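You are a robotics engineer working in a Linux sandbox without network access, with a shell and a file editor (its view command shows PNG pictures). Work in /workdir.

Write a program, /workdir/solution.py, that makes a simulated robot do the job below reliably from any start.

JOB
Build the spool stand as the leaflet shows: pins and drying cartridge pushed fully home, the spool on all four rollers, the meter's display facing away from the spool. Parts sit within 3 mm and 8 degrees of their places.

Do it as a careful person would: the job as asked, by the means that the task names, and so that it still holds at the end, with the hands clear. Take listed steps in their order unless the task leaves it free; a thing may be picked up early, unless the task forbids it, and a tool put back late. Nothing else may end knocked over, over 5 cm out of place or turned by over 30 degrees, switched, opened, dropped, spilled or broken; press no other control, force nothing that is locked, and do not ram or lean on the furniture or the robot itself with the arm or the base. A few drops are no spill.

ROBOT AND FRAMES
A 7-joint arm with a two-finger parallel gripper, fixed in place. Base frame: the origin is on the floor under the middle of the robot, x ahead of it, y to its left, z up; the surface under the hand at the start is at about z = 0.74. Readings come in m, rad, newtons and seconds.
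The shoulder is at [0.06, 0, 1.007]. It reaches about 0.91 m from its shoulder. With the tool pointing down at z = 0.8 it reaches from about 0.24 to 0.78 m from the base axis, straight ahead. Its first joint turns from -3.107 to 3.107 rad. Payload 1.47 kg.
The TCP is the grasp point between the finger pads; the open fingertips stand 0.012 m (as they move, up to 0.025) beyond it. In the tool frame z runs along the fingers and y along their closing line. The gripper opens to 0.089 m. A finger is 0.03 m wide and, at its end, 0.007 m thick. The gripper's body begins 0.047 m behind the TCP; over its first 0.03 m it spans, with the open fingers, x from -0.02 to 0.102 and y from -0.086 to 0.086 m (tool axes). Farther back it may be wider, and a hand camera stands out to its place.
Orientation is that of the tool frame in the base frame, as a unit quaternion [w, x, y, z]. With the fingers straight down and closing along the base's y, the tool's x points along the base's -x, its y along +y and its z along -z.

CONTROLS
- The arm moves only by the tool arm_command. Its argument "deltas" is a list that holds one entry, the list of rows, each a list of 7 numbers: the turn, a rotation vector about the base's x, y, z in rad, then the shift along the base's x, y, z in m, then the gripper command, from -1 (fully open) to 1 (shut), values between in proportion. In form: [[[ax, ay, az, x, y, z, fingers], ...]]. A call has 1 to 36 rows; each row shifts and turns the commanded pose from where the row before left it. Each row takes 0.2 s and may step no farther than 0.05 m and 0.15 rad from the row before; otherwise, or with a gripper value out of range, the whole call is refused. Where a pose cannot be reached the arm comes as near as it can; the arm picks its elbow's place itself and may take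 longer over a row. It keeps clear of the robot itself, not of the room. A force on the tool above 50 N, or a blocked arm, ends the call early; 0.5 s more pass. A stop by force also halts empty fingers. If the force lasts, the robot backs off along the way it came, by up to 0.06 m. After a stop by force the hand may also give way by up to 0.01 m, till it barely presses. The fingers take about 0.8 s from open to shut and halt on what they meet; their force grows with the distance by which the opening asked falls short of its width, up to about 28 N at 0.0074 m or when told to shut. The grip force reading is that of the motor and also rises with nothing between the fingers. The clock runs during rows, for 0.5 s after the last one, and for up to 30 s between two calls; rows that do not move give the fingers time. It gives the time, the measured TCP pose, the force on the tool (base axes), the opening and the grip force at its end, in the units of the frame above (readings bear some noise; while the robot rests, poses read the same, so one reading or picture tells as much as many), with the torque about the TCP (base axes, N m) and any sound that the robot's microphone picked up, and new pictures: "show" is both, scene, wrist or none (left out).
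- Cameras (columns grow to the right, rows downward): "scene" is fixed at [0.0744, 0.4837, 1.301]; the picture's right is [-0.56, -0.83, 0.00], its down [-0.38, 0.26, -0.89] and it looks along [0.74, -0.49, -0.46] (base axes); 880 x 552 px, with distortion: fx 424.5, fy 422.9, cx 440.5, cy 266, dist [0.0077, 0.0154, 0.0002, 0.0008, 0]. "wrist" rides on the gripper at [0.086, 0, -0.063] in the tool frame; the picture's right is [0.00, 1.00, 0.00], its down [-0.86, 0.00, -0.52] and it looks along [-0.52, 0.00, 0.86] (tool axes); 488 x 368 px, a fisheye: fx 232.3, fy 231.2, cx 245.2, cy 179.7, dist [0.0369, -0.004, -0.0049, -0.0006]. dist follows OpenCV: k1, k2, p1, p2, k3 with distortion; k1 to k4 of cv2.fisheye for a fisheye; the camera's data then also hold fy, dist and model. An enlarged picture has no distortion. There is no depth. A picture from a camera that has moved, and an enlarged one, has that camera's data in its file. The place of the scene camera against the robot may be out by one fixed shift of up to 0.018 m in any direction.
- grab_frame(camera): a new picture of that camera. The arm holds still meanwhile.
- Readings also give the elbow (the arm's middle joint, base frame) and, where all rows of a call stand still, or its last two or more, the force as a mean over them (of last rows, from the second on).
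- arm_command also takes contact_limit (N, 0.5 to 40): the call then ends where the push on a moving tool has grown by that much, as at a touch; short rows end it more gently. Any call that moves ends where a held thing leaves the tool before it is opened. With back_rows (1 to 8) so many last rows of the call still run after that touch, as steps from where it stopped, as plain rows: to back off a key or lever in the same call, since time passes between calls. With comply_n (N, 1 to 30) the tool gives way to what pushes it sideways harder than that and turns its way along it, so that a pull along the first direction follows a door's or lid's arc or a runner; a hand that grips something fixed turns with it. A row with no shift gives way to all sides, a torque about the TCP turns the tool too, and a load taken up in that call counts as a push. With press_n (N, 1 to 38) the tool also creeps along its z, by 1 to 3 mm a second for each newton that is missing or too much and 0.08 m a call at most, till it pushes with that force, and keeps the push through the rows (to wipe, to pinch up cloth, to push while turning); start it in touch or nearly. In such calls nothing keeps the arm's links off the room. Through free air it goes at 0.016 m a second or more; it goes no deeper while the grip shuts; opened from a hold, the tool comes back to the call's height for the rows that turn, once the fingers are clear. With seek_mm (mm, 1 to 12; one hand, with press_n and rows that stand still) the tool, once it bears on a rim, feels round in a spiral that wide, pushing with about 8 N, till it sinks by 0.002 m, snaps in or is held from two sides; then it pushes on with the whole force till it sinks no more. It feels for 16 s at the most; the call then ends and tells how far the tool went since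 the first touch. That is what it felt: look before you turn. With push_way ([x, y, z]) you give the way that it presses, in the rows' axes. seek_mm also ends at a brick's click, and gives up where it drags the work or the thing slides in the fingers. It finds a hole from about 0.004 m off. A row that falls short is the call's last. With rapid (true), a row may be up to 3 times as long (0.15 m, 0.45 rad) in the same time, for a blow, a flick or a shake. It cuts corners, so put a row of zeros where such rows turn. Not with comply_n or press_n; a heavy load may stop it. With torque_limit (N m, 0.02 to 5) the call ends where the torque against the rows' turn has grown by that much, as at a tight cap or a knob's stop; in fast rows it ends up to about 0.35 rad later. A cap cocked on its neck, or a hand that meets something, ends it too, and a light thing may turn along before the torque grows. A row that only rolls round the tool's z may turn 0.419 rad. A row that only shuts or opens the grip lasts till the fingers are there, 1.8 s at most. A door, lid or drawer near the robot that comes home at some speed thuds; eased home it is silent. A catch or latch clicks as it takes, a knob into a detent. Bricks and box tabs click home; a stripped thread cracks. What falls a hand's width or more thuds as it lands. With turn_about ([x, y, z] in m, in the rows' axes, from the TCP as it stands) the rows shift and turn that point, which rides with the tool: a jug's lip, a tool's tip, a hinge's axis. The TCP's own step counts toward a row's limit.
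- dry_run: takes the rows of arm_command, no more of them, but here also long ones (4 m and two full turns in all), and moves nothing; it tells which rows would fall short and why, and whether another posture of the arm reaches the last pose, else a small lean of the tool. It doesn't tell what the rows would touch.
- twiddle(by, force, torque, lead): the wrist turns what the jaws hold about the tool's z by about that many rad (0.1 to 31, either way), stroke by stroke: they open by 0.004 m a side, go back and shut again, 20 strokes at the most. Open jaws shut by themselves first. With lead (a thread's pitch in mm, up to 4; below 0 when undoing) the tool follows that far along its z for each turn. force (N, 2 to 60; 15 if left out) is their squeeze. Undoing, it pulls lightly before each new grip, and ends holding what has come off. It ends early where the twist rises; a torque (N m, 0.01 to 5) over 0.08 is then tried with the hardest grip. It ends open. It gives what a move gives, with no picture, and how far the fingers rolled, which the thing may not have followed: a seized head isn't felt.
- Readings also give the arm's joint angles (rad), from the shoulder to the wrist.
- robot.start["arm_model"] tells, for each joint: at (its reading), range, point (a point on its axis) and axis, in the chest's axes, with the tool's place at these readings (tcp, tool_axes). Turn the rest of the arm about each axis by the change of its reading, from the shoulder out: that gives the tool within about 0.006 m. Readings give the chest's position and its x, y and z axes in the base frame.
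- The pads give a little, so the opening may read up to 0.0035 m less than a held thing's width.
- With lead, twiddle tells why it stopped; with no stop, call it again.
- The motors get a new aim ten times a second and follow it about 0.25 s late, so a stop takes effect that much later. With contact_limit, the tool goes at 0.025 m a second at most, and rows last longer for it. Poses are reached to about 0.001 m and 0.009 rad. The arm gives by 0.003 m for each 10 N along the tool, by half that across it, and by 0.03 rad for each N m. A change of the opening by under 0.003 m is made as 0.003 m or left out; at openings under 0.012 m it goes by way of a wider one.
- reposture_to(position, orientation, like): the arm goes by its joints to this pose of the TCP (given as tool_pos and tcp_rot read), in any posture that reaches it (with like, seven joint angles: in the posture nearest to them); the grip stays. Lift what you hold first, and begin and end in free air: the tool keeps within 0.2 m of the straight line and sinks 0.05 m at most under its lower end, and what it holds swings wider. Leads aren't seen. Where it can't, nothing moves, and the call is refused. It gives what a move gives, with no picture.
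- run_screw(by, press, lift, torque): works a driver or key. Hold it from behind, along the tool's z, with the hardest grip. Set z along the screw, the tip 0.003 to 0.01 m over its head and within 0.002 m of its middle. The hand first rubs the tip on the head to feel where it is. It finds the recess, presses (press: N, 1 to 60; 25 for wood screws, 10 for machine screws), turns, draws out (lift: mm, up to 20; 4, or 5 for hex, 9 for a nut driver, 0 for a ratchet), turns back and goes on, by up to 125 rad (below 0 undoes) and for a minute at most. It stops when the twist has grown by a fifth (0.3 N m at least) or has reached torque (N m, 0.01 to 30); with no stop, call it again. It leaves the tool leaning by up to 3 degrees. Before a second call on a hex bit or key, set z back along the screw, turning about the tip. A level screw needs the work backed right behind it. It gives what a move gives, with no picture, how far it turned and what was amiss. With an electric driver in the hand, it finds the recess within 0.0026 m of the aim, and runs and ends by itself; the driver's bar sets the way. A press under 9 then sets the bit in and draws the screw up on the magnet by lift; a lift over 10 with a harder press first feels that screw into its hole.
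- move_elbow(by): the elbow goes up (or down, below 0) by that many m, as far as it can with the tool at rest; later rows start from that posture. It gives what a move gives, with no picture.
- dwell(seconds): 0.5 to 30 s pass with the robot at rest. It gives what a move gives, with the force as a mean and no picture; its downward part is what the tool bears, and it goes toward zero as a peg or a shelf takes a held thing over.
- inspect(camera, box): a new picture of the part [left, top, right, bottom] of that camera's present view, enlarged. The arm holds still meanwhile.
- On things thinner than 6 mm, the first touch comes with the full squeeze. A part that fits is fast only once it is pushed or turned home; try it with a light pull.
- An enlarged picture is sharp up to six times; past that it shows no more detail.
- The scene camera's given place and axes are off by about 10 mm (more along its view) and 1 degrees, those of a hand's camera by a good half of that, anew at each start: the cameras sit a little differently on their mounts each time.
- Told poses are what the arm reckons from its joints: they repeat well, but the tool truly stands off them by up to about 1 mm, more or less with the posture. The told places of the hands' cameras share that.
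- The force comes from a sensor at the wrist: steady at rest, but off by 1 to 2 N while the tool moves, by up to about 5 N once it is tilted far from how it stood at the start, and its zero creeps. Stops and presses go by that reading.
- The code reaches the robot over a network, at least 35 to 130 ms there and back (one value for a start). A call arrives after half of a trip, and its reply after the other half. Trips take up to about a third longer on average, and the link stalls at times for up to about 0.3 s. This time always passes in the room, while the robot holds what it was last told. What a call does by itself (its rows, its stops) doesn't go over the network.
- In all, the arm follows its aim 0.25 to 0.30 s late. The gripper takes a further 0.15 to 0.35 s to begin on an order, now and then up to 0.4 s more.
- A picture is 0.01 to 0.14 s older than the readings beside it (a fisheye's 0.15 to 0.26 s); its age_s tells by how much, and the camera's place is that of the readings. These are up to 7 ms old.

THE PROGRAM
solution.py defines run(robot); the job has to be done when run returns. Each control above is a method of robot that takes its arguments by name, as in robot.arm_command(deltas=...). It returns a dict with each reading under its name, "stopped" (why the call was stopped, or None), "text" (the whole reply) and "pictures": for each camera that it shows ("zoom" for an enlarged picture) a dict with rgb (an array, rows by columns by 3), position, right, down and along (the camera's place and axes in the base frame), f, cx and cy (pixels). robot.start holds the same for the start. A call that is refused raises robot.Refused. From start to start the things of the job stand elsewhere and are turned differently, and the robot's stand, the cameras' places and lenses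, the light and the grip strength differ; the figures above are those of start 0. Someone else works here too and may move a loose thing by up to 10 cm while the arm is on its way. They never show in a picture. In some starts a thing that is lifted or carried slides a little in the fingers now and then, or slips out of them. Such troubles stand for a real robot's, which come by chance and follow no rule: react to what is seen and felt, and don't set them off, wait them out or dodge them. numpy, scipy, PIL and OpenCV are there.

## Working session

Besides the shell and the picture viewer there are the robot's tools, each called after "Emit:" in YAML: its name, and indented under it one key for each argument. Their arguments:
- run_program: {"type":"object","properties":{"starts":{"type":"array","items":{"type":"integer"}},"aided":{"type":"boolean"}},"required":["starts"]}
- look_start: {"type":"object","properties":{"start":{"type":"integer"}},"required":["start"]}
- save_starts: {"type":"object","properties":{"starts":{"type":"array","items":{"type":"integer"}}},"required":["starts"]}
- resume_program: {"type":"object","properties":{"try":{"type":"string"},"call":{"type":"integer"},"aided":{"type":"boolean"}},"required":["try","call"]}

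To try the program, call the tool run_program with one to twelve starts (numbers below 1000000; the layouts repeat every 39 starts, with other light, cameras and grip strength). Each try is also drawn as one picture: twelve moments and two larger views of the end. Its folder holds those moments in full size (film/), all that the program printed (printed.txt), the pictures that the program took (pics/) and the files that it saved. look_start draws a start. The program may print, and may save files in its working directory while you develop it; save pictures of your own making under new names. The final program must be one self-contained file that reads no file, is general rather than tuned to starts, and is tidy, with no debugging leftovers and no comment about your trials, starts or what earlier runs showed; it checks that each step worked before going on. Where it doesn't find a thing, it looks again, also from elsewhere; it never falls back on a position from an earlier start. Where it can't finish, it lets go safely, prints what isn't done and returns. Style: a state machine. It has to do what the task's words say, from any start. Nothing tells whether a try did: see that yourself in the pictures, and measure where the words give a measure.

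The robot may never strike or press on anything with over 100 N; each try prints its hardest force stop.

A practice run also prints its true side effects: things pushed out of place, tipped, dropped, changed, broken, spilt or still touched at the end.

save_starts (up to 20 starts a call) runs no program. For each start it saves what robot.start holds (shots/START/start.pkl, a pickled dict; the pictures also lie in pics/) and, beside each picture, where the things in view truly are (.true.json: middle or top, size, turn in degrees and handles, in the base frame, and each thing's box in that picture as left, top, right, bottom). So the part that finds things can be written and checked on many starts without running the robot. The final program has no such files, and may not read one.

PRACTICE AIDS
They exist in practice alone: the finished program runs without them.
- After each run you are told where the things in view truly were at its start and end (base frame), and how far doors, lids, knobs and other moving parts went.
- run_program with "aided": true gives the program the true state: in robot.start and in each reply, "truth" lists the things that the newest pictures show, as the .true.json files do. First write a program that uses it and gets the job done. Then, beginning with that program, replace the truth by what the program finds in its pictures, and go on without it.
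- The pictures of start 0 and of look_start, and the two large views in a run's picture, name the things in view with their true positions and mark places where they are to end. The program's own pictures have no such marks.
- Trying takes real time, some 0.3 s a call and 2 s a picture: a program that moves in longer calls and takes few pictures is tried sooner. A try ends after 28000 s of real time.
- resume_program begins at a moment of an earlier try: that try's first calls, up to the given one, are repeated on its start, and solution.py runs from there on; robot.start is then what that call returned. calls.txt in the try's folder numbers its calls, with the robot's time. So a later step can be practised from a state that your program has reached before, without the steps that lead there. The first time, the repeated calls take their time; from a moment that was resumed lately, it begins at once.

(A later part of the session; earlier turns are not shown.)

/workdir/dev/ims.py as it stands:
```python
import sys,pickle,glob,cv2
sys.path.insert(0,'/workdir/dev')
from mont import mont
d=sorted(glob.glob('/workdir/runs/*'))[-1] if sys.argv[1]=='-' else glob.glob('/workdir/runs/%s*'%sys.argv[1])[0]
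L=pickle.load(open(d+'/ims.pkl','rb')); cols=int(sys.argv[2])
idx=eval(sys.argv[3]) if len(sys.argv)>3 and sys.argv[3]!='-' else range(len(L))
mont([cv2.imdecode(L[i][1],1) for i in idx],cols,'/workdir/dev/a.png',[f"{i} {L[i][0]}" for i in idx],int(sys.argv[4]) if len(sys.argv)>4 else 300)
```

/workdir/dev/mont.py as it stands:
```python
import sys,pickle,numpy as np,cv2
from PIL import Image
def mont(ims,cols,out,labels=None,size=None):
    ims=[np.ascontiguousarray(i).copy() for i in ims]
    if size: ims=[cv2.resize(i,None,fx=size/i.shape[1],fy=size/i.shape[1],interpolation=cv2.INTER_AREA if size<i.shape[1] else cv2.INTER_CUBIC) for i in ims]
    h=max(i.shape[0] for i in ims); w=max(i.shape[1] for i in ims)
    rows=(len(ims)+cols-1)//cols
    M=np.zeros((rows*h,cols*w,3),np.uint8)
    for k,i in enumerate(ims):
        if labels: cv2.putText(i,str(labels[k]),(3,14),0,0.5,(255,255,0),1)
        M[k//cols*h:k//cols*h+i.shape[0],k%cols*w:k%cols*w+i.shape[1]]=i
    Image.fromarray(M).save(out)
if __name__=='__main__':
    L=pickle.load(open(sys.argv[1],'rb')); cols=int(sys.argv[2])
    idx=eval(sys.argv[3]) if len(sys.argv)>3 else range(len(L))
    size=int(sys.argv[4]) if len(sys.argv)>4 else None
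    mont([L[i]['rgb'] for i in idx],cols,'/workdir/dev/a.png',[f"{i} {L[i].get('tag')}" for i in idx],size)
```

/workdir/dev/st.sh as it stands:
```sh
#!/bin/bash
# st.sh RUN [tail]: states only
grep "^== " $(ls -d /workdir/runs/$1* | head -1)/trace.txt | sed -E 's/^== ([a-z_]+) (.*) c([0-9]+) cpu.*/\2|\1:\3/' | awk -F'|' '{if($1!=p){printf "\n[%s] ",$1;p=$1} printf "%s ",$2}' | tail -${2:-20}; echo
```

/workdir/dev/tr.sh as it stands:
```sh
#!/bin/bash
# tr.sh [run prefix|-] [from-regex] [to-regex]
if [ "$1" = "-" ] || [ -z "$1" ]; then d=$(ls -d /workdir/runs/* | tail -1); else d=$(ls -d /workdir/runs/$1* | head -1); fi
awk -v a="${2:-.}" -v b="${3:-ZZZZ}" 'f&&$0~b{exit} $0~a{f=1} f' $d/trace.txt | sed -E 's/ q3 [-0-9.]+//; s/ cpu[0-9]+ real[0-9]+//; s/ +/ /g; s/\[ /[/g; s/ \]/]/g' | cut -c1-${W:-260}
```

View /workdir/dev/a.png

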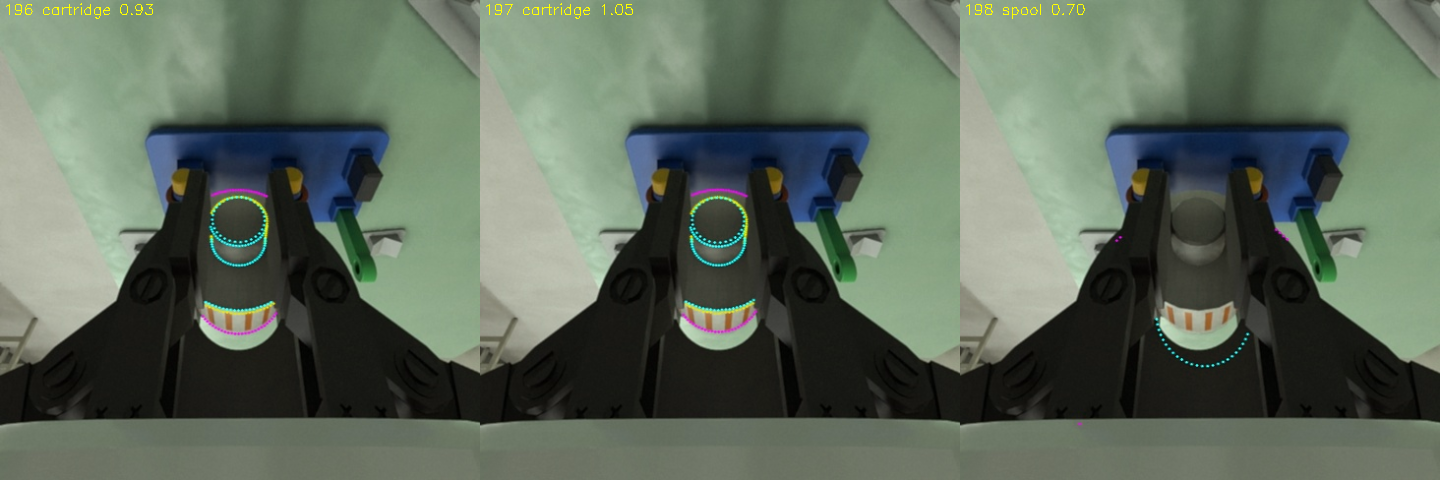

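```bash
cd /workdir && W=175 dev/tr.sh 028_start36 "== carry spool" "== carry cartridge" | grep -v "leaflet\|^ c[0-9]" | head -70; cat runs/028_start36/printed.txt | tail -30; ls runs/028_start36
```

```text
== carry spool c307 held [-0. 0. 53.7] [-160. -0. -90.]
 #177 sight_held spool [515.8 371.7 874.] [20. -0. 138.4] d [0.1 0.3 -0.4 -1.8 -2. 4.5] m1.08 s0.74 c0.73 seen0.97 = 1.10
 #178 sight_held spool [516. 371.9 874.] [18. -0.1 138.5] d [-1. -0.9 -0.5 -1.3 -1.5 5.2] m0.74 s0.84 c0.71 seen0.97 = 1.19
 #179 sight_base base [531.7 391.6 740.] [-0. -0. 138.6] d [-0.3 0.9 0. 0.1 -0. 2.4] m0.75 s0.73 c0.97 seen0.24 = 1.21
== align spool c309 held [0.5 -0.1 54.2] [-160. -0.1 -90.3]
 #180 sight_held spool [515.3 373. 867.1] [20. -0.1 138.4] d [0. 0. 0.1 0. 0.1 -0.9] m1.08 s0.82 c0.65 seen0.97 = 1.14
 #181 sight_base base [531.7 391.3 740.] [-0. 0. 138.7] d [-0.1 -0.3 0. 0. -0. 0.2] m0.45 s0.77 c0.93 seen0.15 = 1.23
== lower_in spool c311 held [0.6 -0.1 54.1] [-160. -0.1 -90.2]
 #182 sight_base base [532. 392. 740.1] [-0. -0. 138.5] d [0.3 0.7 0.1 0. -0. -2.2] m0.29 s0.73 c0.92 seen0.09 = 1.19
 #183 sight_held spool [515.4 372.6 854.6] [20. -0. 138.4] d [-0. 0. 0. 0.1 0.1 0.] m1.03 s0.81 c0.65 seen0.97 = 1.13
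== release spool c314 held [0.6 -0.1 54.] [-160. -0.1 -90.2]
== check spool c316
 #184 sight_base base [533.3 393.5 740.1] [0. -0. 138.5] d [1.3 1.6 0.1 -0. 0. 0.] m0.63 s0.78 c0.94 seen0.19 = 1.25
 #185 sight_fitted spool [514.9 373.1 854.4] [0. -0.3 138.3] d [-1.8 -1.8 -0.3 3. 3.4 -4.8] m0.83 s0.81 c0.56 seen1.00 = 1.09
== choose spool c317
== reach spool c317
 #186 refit spool [514.9 373.2 854.1] [0. -0.3 138.2] d [-0.1 0.2 -0.3 0.8 0.9 -0.8] m1.17 s0.86 c0.63 seen1.00 = 1.17
== grasp spool c321
== carry spool c323 held [-0. -0. 53.7] [-180. 0. -90.]
 #187 sight_held spool [517.1 374.8 874.4] [0.1 0.1 138.5] d [-0.2 -0.1 0.2 -2.7 -3. 4.9] m1.09 s0.83 c0.71 seen0.98 = 1.18
 #188 sight_base base [531.8 391.9 740.] [-0. -0. 138.7] d [-1.4 -1.7 0. 0.1 -0. 2.2] m0.74 s0.79 c0.96 seen0.23 = 1.27
== align spool c325 held [-0.2 -0.1 53.5] [-180. -0.2 -90.3]
 #189 sight_held spool [515. 372.7 867.8] [0.1 0.1 138.4] d [-0.1 -0.1 0.2 -0. -0. -0.5] m1.10 s0.84 c0.66 seen0.99 = 1.17
 #190 sight_base base [533.4 393.4 740.1] [-0. -0. 138.7] d [1.6 1.6 0.1 0.1 -0. 0.7] m0.50 s0.68 c0.95 seen0.16 = 1.16
== lower_in spool c327 held [-0.3 -0.1 53.3] [-180. -0.2 -90.3]
 #191 sight_base base [533.4 393.3 740.1] [-0. -0. 138.6] d [-0. -0.1 0.1 0.1 -0. -1.2] m0.31 s0.75 c0.93 seen0.10 = 1.22
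 #192 sight_held spool [517.2 373.7 855.7] [0.1 -0. 138.5] d [-0. 0. 0. 0.5 0.6 0.1] m1.02 s0.84 c0.65 seen0.99 = 1.16
== release spool c330 held [-0.3 -0.1 53.3] [-180. -0.2 -90.3]
== check spool c332
 #193 sight_base base [533.3 393.7 740.1] [-0. -0. 138.4] d [-0.2 0.3 0.1 0. 0. 31.1] m0.31 s0.74 c0.94 seen0.21 = 1.21
 #194 sight_fitted spool [515.5 372.8 854.4] [0. -0.2 138.4] d [-1.2 -2.1 -0.3 2.7 3.1 -0.9] m0.74 s0.86 c0.63 seen1.00 = 1.17
== choose spool c333
== reach cartridge c333
 #195 refit cartridge [723.2 421.3 775.9] [0. -0. 146.6] d [0.9 -0. 0.1 0.1 0.1 1.4] m0.77 s0.89 c0.46 seen0.92 = 1.12
== grasp cartridge c337
Fitted: roller 1, 0.3 mm and 0.2 degrees off.
Fitted: roller 2, 0.3 mm and 0.2 degrees off.
Fitted: roller 3, 0.5 mm and 0.2 degrees off.
Fitted: roller 4, 0.2 mm and 0.2 degrees off.
Fitted: pin 1, 0.0 mm and 0.2 degrees off.
Fitted: pin 2, 0.1 mm and 0.1 degrees off.
Fitted: pin 3, 0.0 mm and 0.2 degrees off.
Fitted: pin 4, 0.1 mm and 0.1 degrees off.
Fitted: guide, 0.8 mm and 0.2 degrees off.
Fitted: meter, 0.2 mm and 0.2 degrees off.
Fitted: spool, 2.5 mm and 0.2 degrees off.
Not done: cartridge.
calls.txt
film
film.png
ims.pkl
pics
printed.txt
snaps.pkl
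solution.py
trace.txt
views.pkl
```

```bash
cd /workdir && python3 dev/ims.py 028_start36 3 "[181,184,188,190,193,194]" 490; cat src/b_shapes.py
```

```text
# ---------------------------------------------------------------- shapes (drawn in mm)

BLUE, ORANGE, YELLOW, GREEN, BLACK, RED, WHITE, MAT, PLAIN = range(9)


def box(xs, ys, zs):
    return np.array([[x, y, z] for x in xs for y in ys for z in zs], float)


def ring(radius, x, n=32):
    a = (np.arange(n) + 0.5) * 2 * math.pi / n
    return np.c_[np.full(n, x), radius * np.cos(a), radius * np.sin(a)]


def lathe(profile, n=32):
    return np.vstack([ring(radius, x, n) for x, radius in profile])


def rounded(width, length, radius, z, n=4):
    return np.array([[sx * (width / 2 - radius) + radius * math.cos(a),
                      sy * (length / 2 - radius) + radius * math.sin(a), z]
                     for k, (sx, sy) in enumerate([(1, 1), (-1, 1), (-1, -1), (1, -1)])
                     for a in np.linspace(k, k + 1, n + 1) * math.pi / 2])


def rectangle(a, b, z):
    return np.array([[-a, -b, z], [a, -b, z], [a, b, z], [-a, b, z]], float)


class Shape:
    """Convex solids of known colours and lines drawn on them, with points along all edges."""

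    def __init__(self, solids, lines=(), step=1.5):
        self.tones, self.planes, self.corners = [], [], []
        edges = []
        for tone, points in solids:
            hull = ConvexHull(points)
            normals = hull.equations[:, :3]
            self.tones.append(tone)
            self.planes.append(np.unique(np.round(hull.equations, 5), axis=0) * [1, 1, 1, MM])
            self.corners.append(points[hull.vertices] * MM)
            for i, neighbours in enumerate(hull.neighbors):
                for k, j in enumerate(neighbours):
                    bend = normals[i] @ normals[j]
                    if j > i and bend < 0.99999:
                        a, b = points[np.delete(hull.simplices[i], k)]
                        edges.append((a, b, normals[i], normals[j], bend < 0.85, tone))
        for points, normal in lines:
            edges += [(a, b, normal, normal, True, PLAIN) for a, b in zip(points, np.roll(points, -1, 0))]
        a, b, side0, side1, sharp, tone = map(np.array, zip(*edges))
        length = norm(b - a, axis=1)
        count = np.maximum(1, np.round(length / step)).astype(int)
        e = np.repeat(np.arange(len(count)), count)
        share = (np.concatenate([np.arange(n) for n in count]) + 0.5) / count[e]
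        self.points = (a[e] + (b - a)[e] * share[:, None]) * MM
        self.along = ((b - a) / length[:, None])[e]
        self.side0, self.side1, self.sharp, self.tone = side0[e], side1[e], sharp[e], tone[e]
        self.length = (length / count)[e] * MM
        self.hull = np.vstack(self.corners)
        self.middle = (self.hull.min(0) + self.hull.max(0)) / 2
        self.radius = norm(self.hull - self.middle, axis=1).max()
        self.sparse = self.points[np.unique(np.round(self.points / (2.5 * step * MM)), axis=0, return_index=True)[1]]
        centres = [c.mean(0) for c in self.corners]
        self.balls = [(m, norm(c - m, axis=1).max()) for c, m in zip(self.corners, centres)]

    def crosses(self, points, eye, start=0.0, grow=-1e-4, tone=None):
        """Which of the lines from the points to the eye pass through a solid."""
        ray = eye - points
        hit = np.zeros(len(points), bool)
        for planes, own, (centre, radius) in zip(self.planes, self.tones, self.balls):
            if tone is not None and own != tone:
                continue
            near = norm(np.cross(centre - points, ray), axis=1) < (radius + 2 * abs(grow)) * norm(ray, axis=1)
            i = np.flatnonzero(near & ~hit)
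            rate = ray[i] @ planes[:, :3].T
            rate[rate == 0] = 1e-12
            t = (grow - points[i] @ planes[:, :3].T - planes[:, 3]) / rate
            hit[i] = np.where(rate < 0, t, start).max(1, initial=start) < np.where(rate > 0, t, 1).min(1, initial=1)
        return hit

    def gaps(self, points, cap):
        """How far each point lies outside the solids, up to cap; below zero inside."""
        gap = np.full(len(points), cap)
        for planes, (centre, radius) in zip(self.planes, self.balls):
            i = np.flatnonzero(norm(points - centre, axis=1) < radius + cap)
            if len(i):
                gap[i] = np.minimum(gap[i], (points[i] @ planes[:, :3].T + planes[:, 3]).max(1))
        return gap


FORK_ROWS = (-15, 65)
FORK_X, FORK_OUTSIDE, AXLE_Z = 20.5, 33, 43.5
PLATE_Z = 11.5
GUIDE_SOCKET, METER_SOCKET = (-30, -77), (28, -77)


def base_shape():
    plate = [rounded(118, 198, 11, PLATE_Z), rounded(120, 200, 12, PLATE_Z - 1), rounded(120, 200, 12, 3.5)]
    solids, lines = [np.vstack(plate)], []
    for y in FORK_ROWS:
        for s in (-1, 1):
            solids.append(box((s * 13.9, s * 27.1), (y - 10.5, y + 10.5), (PLATE_Z, 30.8)))
            for a, b in ((9, 13.9), (27.1, FORK_OUTSIDE)):
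                eye = [(s * a, 7.9), (s * (a + 0.6), 8.5), (s * (b - 0.6), 8.5), (s * b, 7.9)]
                solids.append(lathe(eye, 24) + [0, y, AXLE_Z])
                solids.append(np.vstack([box((s * a, s * b), (y - 11, y + 11), (PLATE_Z,)),
                                         box((s * a, s * b), (y - 6.5, y + 6.5), (38,))]))
                lines += [(ring(4.8, s * x, 16) + [0, y, AXLE_Z], X * s * way) for x, way in ((a, -1), (b, 1))]
    for (x, y), a, b, z in ((METER_SOCKET, 15.3, 8.3, 19.5), (GUIDE_SOCKET, 12.3, 9.3, 23.5)):
        solids.append(box((x - a, x + a), (y - b, y + b), (PLATE_Z, z)))
        lines.append((rectangle(a - 2.05, b - 2.05, z) + [x, y, 0], Z))
    return Shape([(BLUE, s) for s in solids], lines)


def roller_shape():
    solids = [lathe([(s * 6, 15), (s * 4.8, 15), (s * 3, 12.5)]) for s in (-1, 1)]
    solids.append(lathe([(-3.5, 12.5), (3.5, 12.5)]))
    lines = [(ring(radius, s * 6), X * s) for s in (-1, 1) for radius in (11, 6)]
    return Shape([(ORANGE, s) for s in solids], lines, 1)


def pin_shape():
    return Shape([(YELLOW, lathe([(-19, 7), (-18, 8), (-6.5, 8), (-6, 7.5)])),
                  (PLAIN, lathe([(-7, 3.95), (17, 3.95), (19, 1.95)]))], step=1)


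def guide_shape():
    eye = lathe([(-5.5, 10.5), (-5, 11), (5, 11), (5.5, 10.5)])[:, [1, 0, 2]] + [0, 0, 26]
    lines = [(ring(4, s * 5.5, 16)[:, [1, 0, 2]] + [0, 0, 26], Y * s) for s in (-1, 1)]
    return Shape([(GREEN, box((-9, 9), (-6, 6), (-37, 20))), (GREEN, eye)], lines)


def meter_shape():
    body = np.vstack([box((-16, 16), (-5, 5), (-6, 14)), box((-14, 14), (-7, 7), (-6, 14)),
                      box((-14, 14), (-5, 5), (-8, 16))])
    tab, display = box((-12, 12), (-5, 5), (-16, -7)), box((-12, 12), (-7.35, -6), (-2, 12))
    return Shape([(BLACK, body), (BLACK, tab), (PLAIN, display)], step=1)


def spool_shape():
    flanges = [(BLACK, lathe([(s * 21.8, 70), (s * 19.6, 70)], 48)) for s in (-1, 1)]
    lines = [(ring(26.2, s * 21.8), X * s) for s in (-1, 1)]
    return Shape(flanges + [(RED, lathe([(-20.5, 60), (20.5, 60)], 48))], lines, 3)


def cartridge_shape():
    solids = [lathe([(-29.4, 11), (-28.4, 12), (-12.5, 12)]), lathe([(-13.5, 29), (-10.5, 29)]),
              lathe([(-11.5, 25), (26.5, 25), (29.5, 22)])]
    return Shape([(WHITE, s) for s in solids], [(ring(12.2, -13.5), -X)])


def tip_depth(opening):
    """How far the fingertips stand beyond the TCP: they swing on 55 mm links."""
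    return math.sqrt(0.055 ** 2 - (opening / 2 - 0.00894) ** 2) - 0.02974


def finger_solids(opening):
    y, z = opening / 2 / MM, tip_depth(opening) / MM
    solids = []
    for s in (-1, 1):
        for half, inner, outer, end in ((15, 0, 2.2, -0.5), (16, 2, 6.5, 0.4)):
            outline = rounded(2 * half, 39, 3, 0, 3)[:, [0, 2, 1]] + [0, 0, z + end - 19.5]
            solids.append(np.vstack([outline + [0, s * (y + d), 0] for d in (inner, outer)]))
        solids.append(np.vstack([box((-8, 8), (s * (y + 6), s * (y + 12.5)), (z - 39, z - 11)),
                                 box((-4, 4), (s * (y + 6), s * (y + 12.5)), (z - 6,))]))
    return solids


def body_solids(opening):
    y, z = opening / 2 / MM, tip_depth(opening) / MM
    solids = [np.vstack([box((-21, 21), (-46, 46), (-47,)), box((-24, 24), (-52, 52), (-53,)),
                         box((-38, 38), (-52, 52), (-150,))])]
    for s in (-1, 1):
        solids.append(np.vstack([box((-15, 15), (s * (y + 3), s * (y + 18)), (z - 35, z - 48)),
                                 box((-15, 15), (s * (y / 2 + 10), s * (y + 42)), (z - 62,))]))
        solids.append(box((-8, 8), (s * 30, s * (y / 1.6 + 59)), (z - 60, z - 100)))
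    return solids


def wrist_solids():
    camera = np.vstack([box((68,), (-22, 22), (-70,)), box((102,), (-22, 22), (-50,)),
                        box((90,), (-22, 22), (-108,)), box((124,), (-22, 22), (-88,))])
    stalk = np.vstack([box((20,), (-12, 12), (-105, -145)), box((95,), (-12, 12), (-75, -110))])
    wrist = lathe([(-150, 52), (-190, 125), (-300, 125)], 12)[:, [1, 2, 0]]
    return [camera, stalk, box((-58, -20), (-28, 28), (-82, -130)), wrist]


Hand = namedtuple("Hand", "seen fingers bulk")


@functools.lru_cache(None)
def hand_shapes(millimetres):
    """The hand at an opening: what its camera sees of it, its fingers, and all that lies behind them."""
    fingers, body = finger_solids(millimetres * MM), body_solids(millimetres * MM)
    return Hand(*(Shape([(BLACK, solid) for solid in solids], step=step)
                  for solids, step in ((fingers + body, 5), (fingers, 1.2), (body + wrist_solids(), 4))))


def leaflet_shape():
    """The room that the leaflet takes up behind the middle of its lower edge."""
    return Shape([(WHITE, np.vstack([box((-235, 235), (-8, 200), (0,)), box((-235, 235), (140, 200), (270,))]))], step=6)


BASE = base_shape()
LEAFLET = leaflet_shape()
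```

View /workdir/dev/a.png

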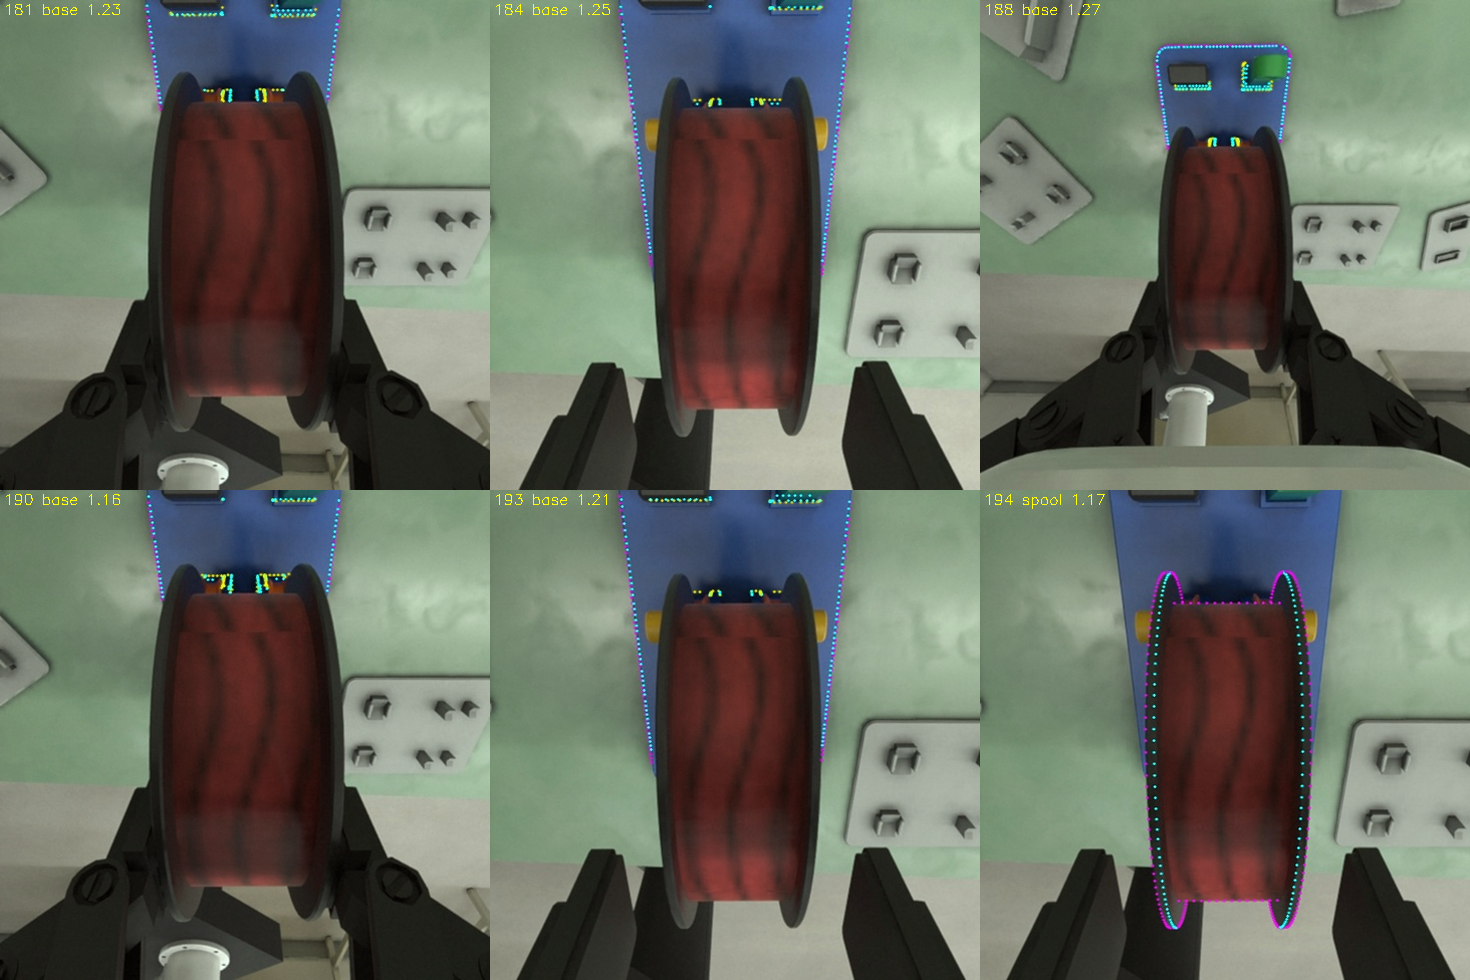

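```bash
cd /workdir && grep -h "sight_held" runs/028_start19/trace.txt | tail -5 | cut -c1-200; for r in runs/02[3478]*; do grep -h "sight_held" $r/trace.txt; done | awk '{print $3, $(NF-5),$(NF-4),$(NF-3),$(NF-2),$NF}' | python3 -c "
import sys,collections,numpy as np
D=collections.defaultdict(list)
for l in sys.stdin:
    a=l.split(); D[a[0]].append([float(a[2][1:]),float(a[3][1:]),float(a[4][4:]),float(a[5])])
for k,v in D.items():
    v=np.array(v); print(k,len(v),'sharp',np.percentile(v[:,0],[0,5,25,50]).round(2),'col',np.percentile(v[:,1],[0,5,25,50]).round(2),'score',np.percentile(v[:,3],[0,5,25,50]).round(2))
"; cat dev/ed.py; cat dev/lay.py; cat dev/t17.py
```

```text
   #87 sight_held pin [480.1 447.3 783.4] [  0.1  -0.3 -80.6] d [-0.   0.2  0.2  0.   0.  -0.1] m1.07 s0.82 c0.82 seen0.65 = 1.23
   #89 sight_held pin [481.  442.7 783.6] [  0.1  -0.2 -80.6] d [-0.   0.2  0.1  0.6  0.1  0.1] m1.25 s0.80 c0.84 seen0.66 = 1.22
   #95 sight_held pin [496.7 354.  784.1] [-0.1  0.4 99.5] d [-0.  -0.   0.1  0.   0.   0. ] m1.28 s0.39 c0.71 seen0.91 = 0.74
   #96 sight_held pin [496.8 352.5 782.7] [-0.1  2.3 99.6] d [ 0.  -1.  -0.5  2.1  0.4  0.9] m1.31 s0.48 c0.73 seen0.89 = 0.84
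   #97 sight_held pin [497.3 349.5 778.5] [-0.1 11.6 99.6] d [ 0.1 -0.9 -0.9 15.2  2.6  1.5] m1.37 s0.56 c0.66 seen0.85 = 0.89
roller 247 sharp [0.   0.62 0.76 0.83] col [0.   0.4  0.77 0.83] score [0.   1.   1.18 1.24]
pin 350 sharp [0.39 0.66 0.84 0.92] col [0.58 0.77 0.9  0.95] score [0.74 1.1  1.3  1.38]
guide 37 sharp [0.38 0.67 0.83 0.92] col [0.1  0.13 0.19 0.36] score [0.56 0.84 0.99 1.1 ]
meter 43 sharp [0.3  0.48 0.72 0.87] col [0.44 0.51 0.74 0.85] score [0.53 0.74 1.11 1.3 ]
spool 44 sharp [0.48 0.51 0.59 0.82] col [0.28 0.51 0.66 0.7 ] score [0.65 0.74 0.94 1.16]
cartridge 83 sharp [0.23 0.65 0.76 0.8 ] col [0.18 0.35 0.39 0.43] score [0.39 0.85 0.98 1.03]
def sub(p,a,b):
    p='/workdir/'+p; s=open(p).read(); assert a in s,(p,a); open(p,'w').write(s.replace(a,b))
def cut(p,a,b,new):
    p='/workdir/'+p; s=open(p).read(); i=s.index(a); j=s.index(b,i) if b else len(s); open(p,'w').write(s[:i]+new+s[j:])
A,B,C,D,E,F,G,H=['src/'+n+'.py' for n in 'a_geometry b_shapes c_vision d_arm e_parts f_world g_eyes h_job'.split()]
import sys,json,os; sys.path.insert(0,'/workdir/dev')
from rv import *
NM={'orange roller':ROLLER,'yellow axle pin':PIN,'small red spool':SPOOL,'white drying cartridge':CARTRIDGE,'green filament guide':GUIDE,'damp meter':METER}
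def truth(k):
    L=[]
    for f in sorted(glob.glob(f'/workdir/shots/{k}/pics/*.true.json')):
        for t in json.load(open(f))['things']:
            if not any(t['name']==u['name'] and t['centre']==u['centre'] for u in L): L.append(t)
    return L
def world(k):
    st=pickle.load(open(f'/workdir/shots/{k}/start.pkl','rb')); w=World(Chain(st)); L=truth(k)
    for t in L:
        c,y=np.array(t['centre']),math.radians(t['yaw'])
        if t['name']=='roller stand base': w.base=level((*c[:2],TABLE),y)
        elif t['name'] in NM:
            K=NM[t['name']]
            if K is METER and t['tilt']>45: w.loose.append(Thing(K,level(c,y)@pose(ON_END),True)); continue
            if K is PIN:
                r=min((np.array(u['centre']) for u in L if u['name']=='orange roller'),key=lambda p:norm(p-c))
                y+=math.pi*(turn(Z*y)[:,0]@(r-c)<0)
            if K is CARTRIDGE:
                r=[u for u in L if u['name']=='cartridge rest']
                if r: y=math.radians(r[0]['yaw']+180)
            w.loose.append(Thing(K,level(c,y+(math.pi/2 if K is ROLLER else 0)),True,bool(K.holder)))
    f=f'/workdir/shots/{k}/table.pkl'
    if not os.path.exists(f):
        pickle.dump(map_table([View(p,table_gain(p['rgb'],np.ones(3,np.float32))) for n,p in st['pictures'].items() if n=='scene']),open(f,'wb'))
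    w.table,w.bare_spots,w.leaflet=pickle.load(open(f,'rb'))
    return w
DRAWS=pickle.load(open('/workdir/dev/draws.pkl','rb'))
def why(w,T,opening,back):
    if lean_cost(T)==math.inf: return 'lean'
    z=apply(T,hand_shapes(round(opening/MM)).fingers.hull)[:,2].min()-TABLE
    if z<.0005: return 'tip%.1f'%(z*1e3)
    if any(w.chain.solve(n,spare=.05) is None for n in(moved(T,back+Z*.03),moved(T,back),T)): return 'ik'
    f,b=np.min([w.gaps(moved(T,back*t),opening,w.solids()) for t in(0,.5,1)],axis=0)
    return 'f%.1f/b%.1f'%(f*1e3,b*1e3)
def upto(k,step):
    w=world(k)
    if (d:=DRAWS[k]) is not None: w.base=moved(w.base,d)
    for s in STEPS[:[x.name for x in STEPS].index(step.name)+1]:
        th=[t for t in w.loose if t.kind is s.kind][0]; w.loose.remove(th); w.empty_holders+=th.holder()
        if s is not step: w.seated[s.name]=s.seat
    return w
from lay import *
import time
def f(k):
    w=world(k); t0=time.time(); h=w.hardship(np.zeros(3)); d=w.drawing()
    if h>4.2 or d is not None: print(k,'%.1f'%h,None if d is None else ('%.0f'%math.degrees(wrap(heading(d)-heading(-w.base[:3,3]))),'%.1f'%w.hardship(d)),'%.0fs'%(time.time()-t0),flush=True)
    return d
if __name__=='__main__':
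    from multiprocessing import Pool
    pickle.dump(Pool(2).map(f,range(39),1),open('draws.pkl','wb'))
```

```bash
cd /workdir && W=200 dev/tr.sh 028_start19 "== carry pin 3" | head -30; python3 dev/ims.py 028_start19 3 "[95,96,97]" 490
```

```text
(no output)
```

```bash
cd /workdir && dev/st.sh 028_start19 4; grep -n "#95 " -B8 -A8 runs/028_start19/trace.txt | cut -c1-190
```

```text
[roller 3] reach:95 grasp:99 carry:101 align:103 lower_in:105 release:108 check:110 choose:111 
[roller 4] reach:111 grasp:115 carry:117 align:119 lower_in:121 release:124 check:126 choose:127 
[pin 1] reach:127 grasp:131 carry:133 align:136 slide_in:138 release:147 check:149 press_home:150 check:157 choose:158 
[pin 2] reach:158 grasp:162 carry:164 set_down:166 give_up:166 park:171 report:172 
260-  c160 t367 10 [222.9 497.7 861.6] e [ 0.4  0.2 -0.4] 10 F [-0.1, -0.3, 0.4] w28.4/0 q3 -0.2 q7 1.8 
261-  c161 t370 2 [222.3 497.8 828.5] e [-0.2  0.3 -0.2] 12 F [0.0, 0.0, 0.4] w28.4/0 q3 -0.1 q7 1.8 
262-   #94 refit pin [241.7 483.5 763.4] [ -0.   -0.  -36.1] d [-0.1  0.3 -0.1 -0.  -0.  76.1] m1.34 s0.92 c1.00 seen0.99 = 1.42
263-== grasp pin 2 c162 cpu75 real412
264-  c163 t373 5 [222.8 497.8 778.2] e [ 0.5  0.2 -0.5] 16 F [0.1, 0.2, 0.1] w28.4/0 q3 -0.2 q7 1.8 
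265-  c164 t375 1 [222.7 497.7 778.2] e [ 0.4  0.1 -0.5] 16 F [-0.1, 0.1, 0.3] w15.5/17 q3 -0.2 q7 1.8 
266-== carry pin 2 c164 cpu75 real416 held [24.   0.  15.3] [180.   0.  -0.]
267-  c165 t381 26 [500.6 330.5 799.5] e [ 0.2  0.2 -0.2] 10 F [-0.2, 0.0, 0.3] w15.5/16 q3 0.1 q7 -1.0 
268:   #95 sight_held pin [496.7 354.  784.1] [-0.1  0.4 99.5] d [-0.  -0.   0.1  0.   0.   0. ] m1.28 s0.39 c0.71 seen0.91 = 0.74
269-   #96 sight_held pin [496.8 352.5 782.7] [-0.1  2.3 99.6] d [ 0.  -1.  -0.5  2.1  0.4  0.9] m1.31 s0.48 c0.73 seen0.89 = 0.84
270-   #97 sight_held pin [497.3 349.5 778.5] [-0.1 11.6 99.6] d [ 0.1 -0.9 -0.9 15.2  2.6  1.5] m1.37 s0.56 c0.66 seen0.85 = 0.89
271-== set_down pin 2 c166 cpu76 real423 held [24.   0.  15.3] [180.   0.  -0.]
272-== give_up pin 2 c166 cpu76 real423 held [24.   0.  15.3] [180.   0.  -0.]
273-  c167 t384 4 [500.3 330.7 799.8] e [-0.1  0.4  0.1] 8 F [0.0, -0.2, 0.1] w15.5/17 q3 0.1 q7 -1.0 
274-  c168 t385 2 [500.5 330.9 791.8] e [0.1 0.6 0.1] 6 F [0.0, -0.1, 0.3] w15.5/17 q3 0.1 q7 -1.0 
275-  c169 t389 14 [500.8 331.1 769.9] e [0.4 0.8 0. ] 6 F [-0.3, 0.0, 1.0] w15.5/16 q3 0.1 q7 -1.0 STOP
276-  c170 t390 1 [500.7 331.  769.9] e [0.3 0.7 0. ] 6 F [-0.4, -0.3, 0.6] w27.7/0 q3 0.1 q7 -1.0 
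```

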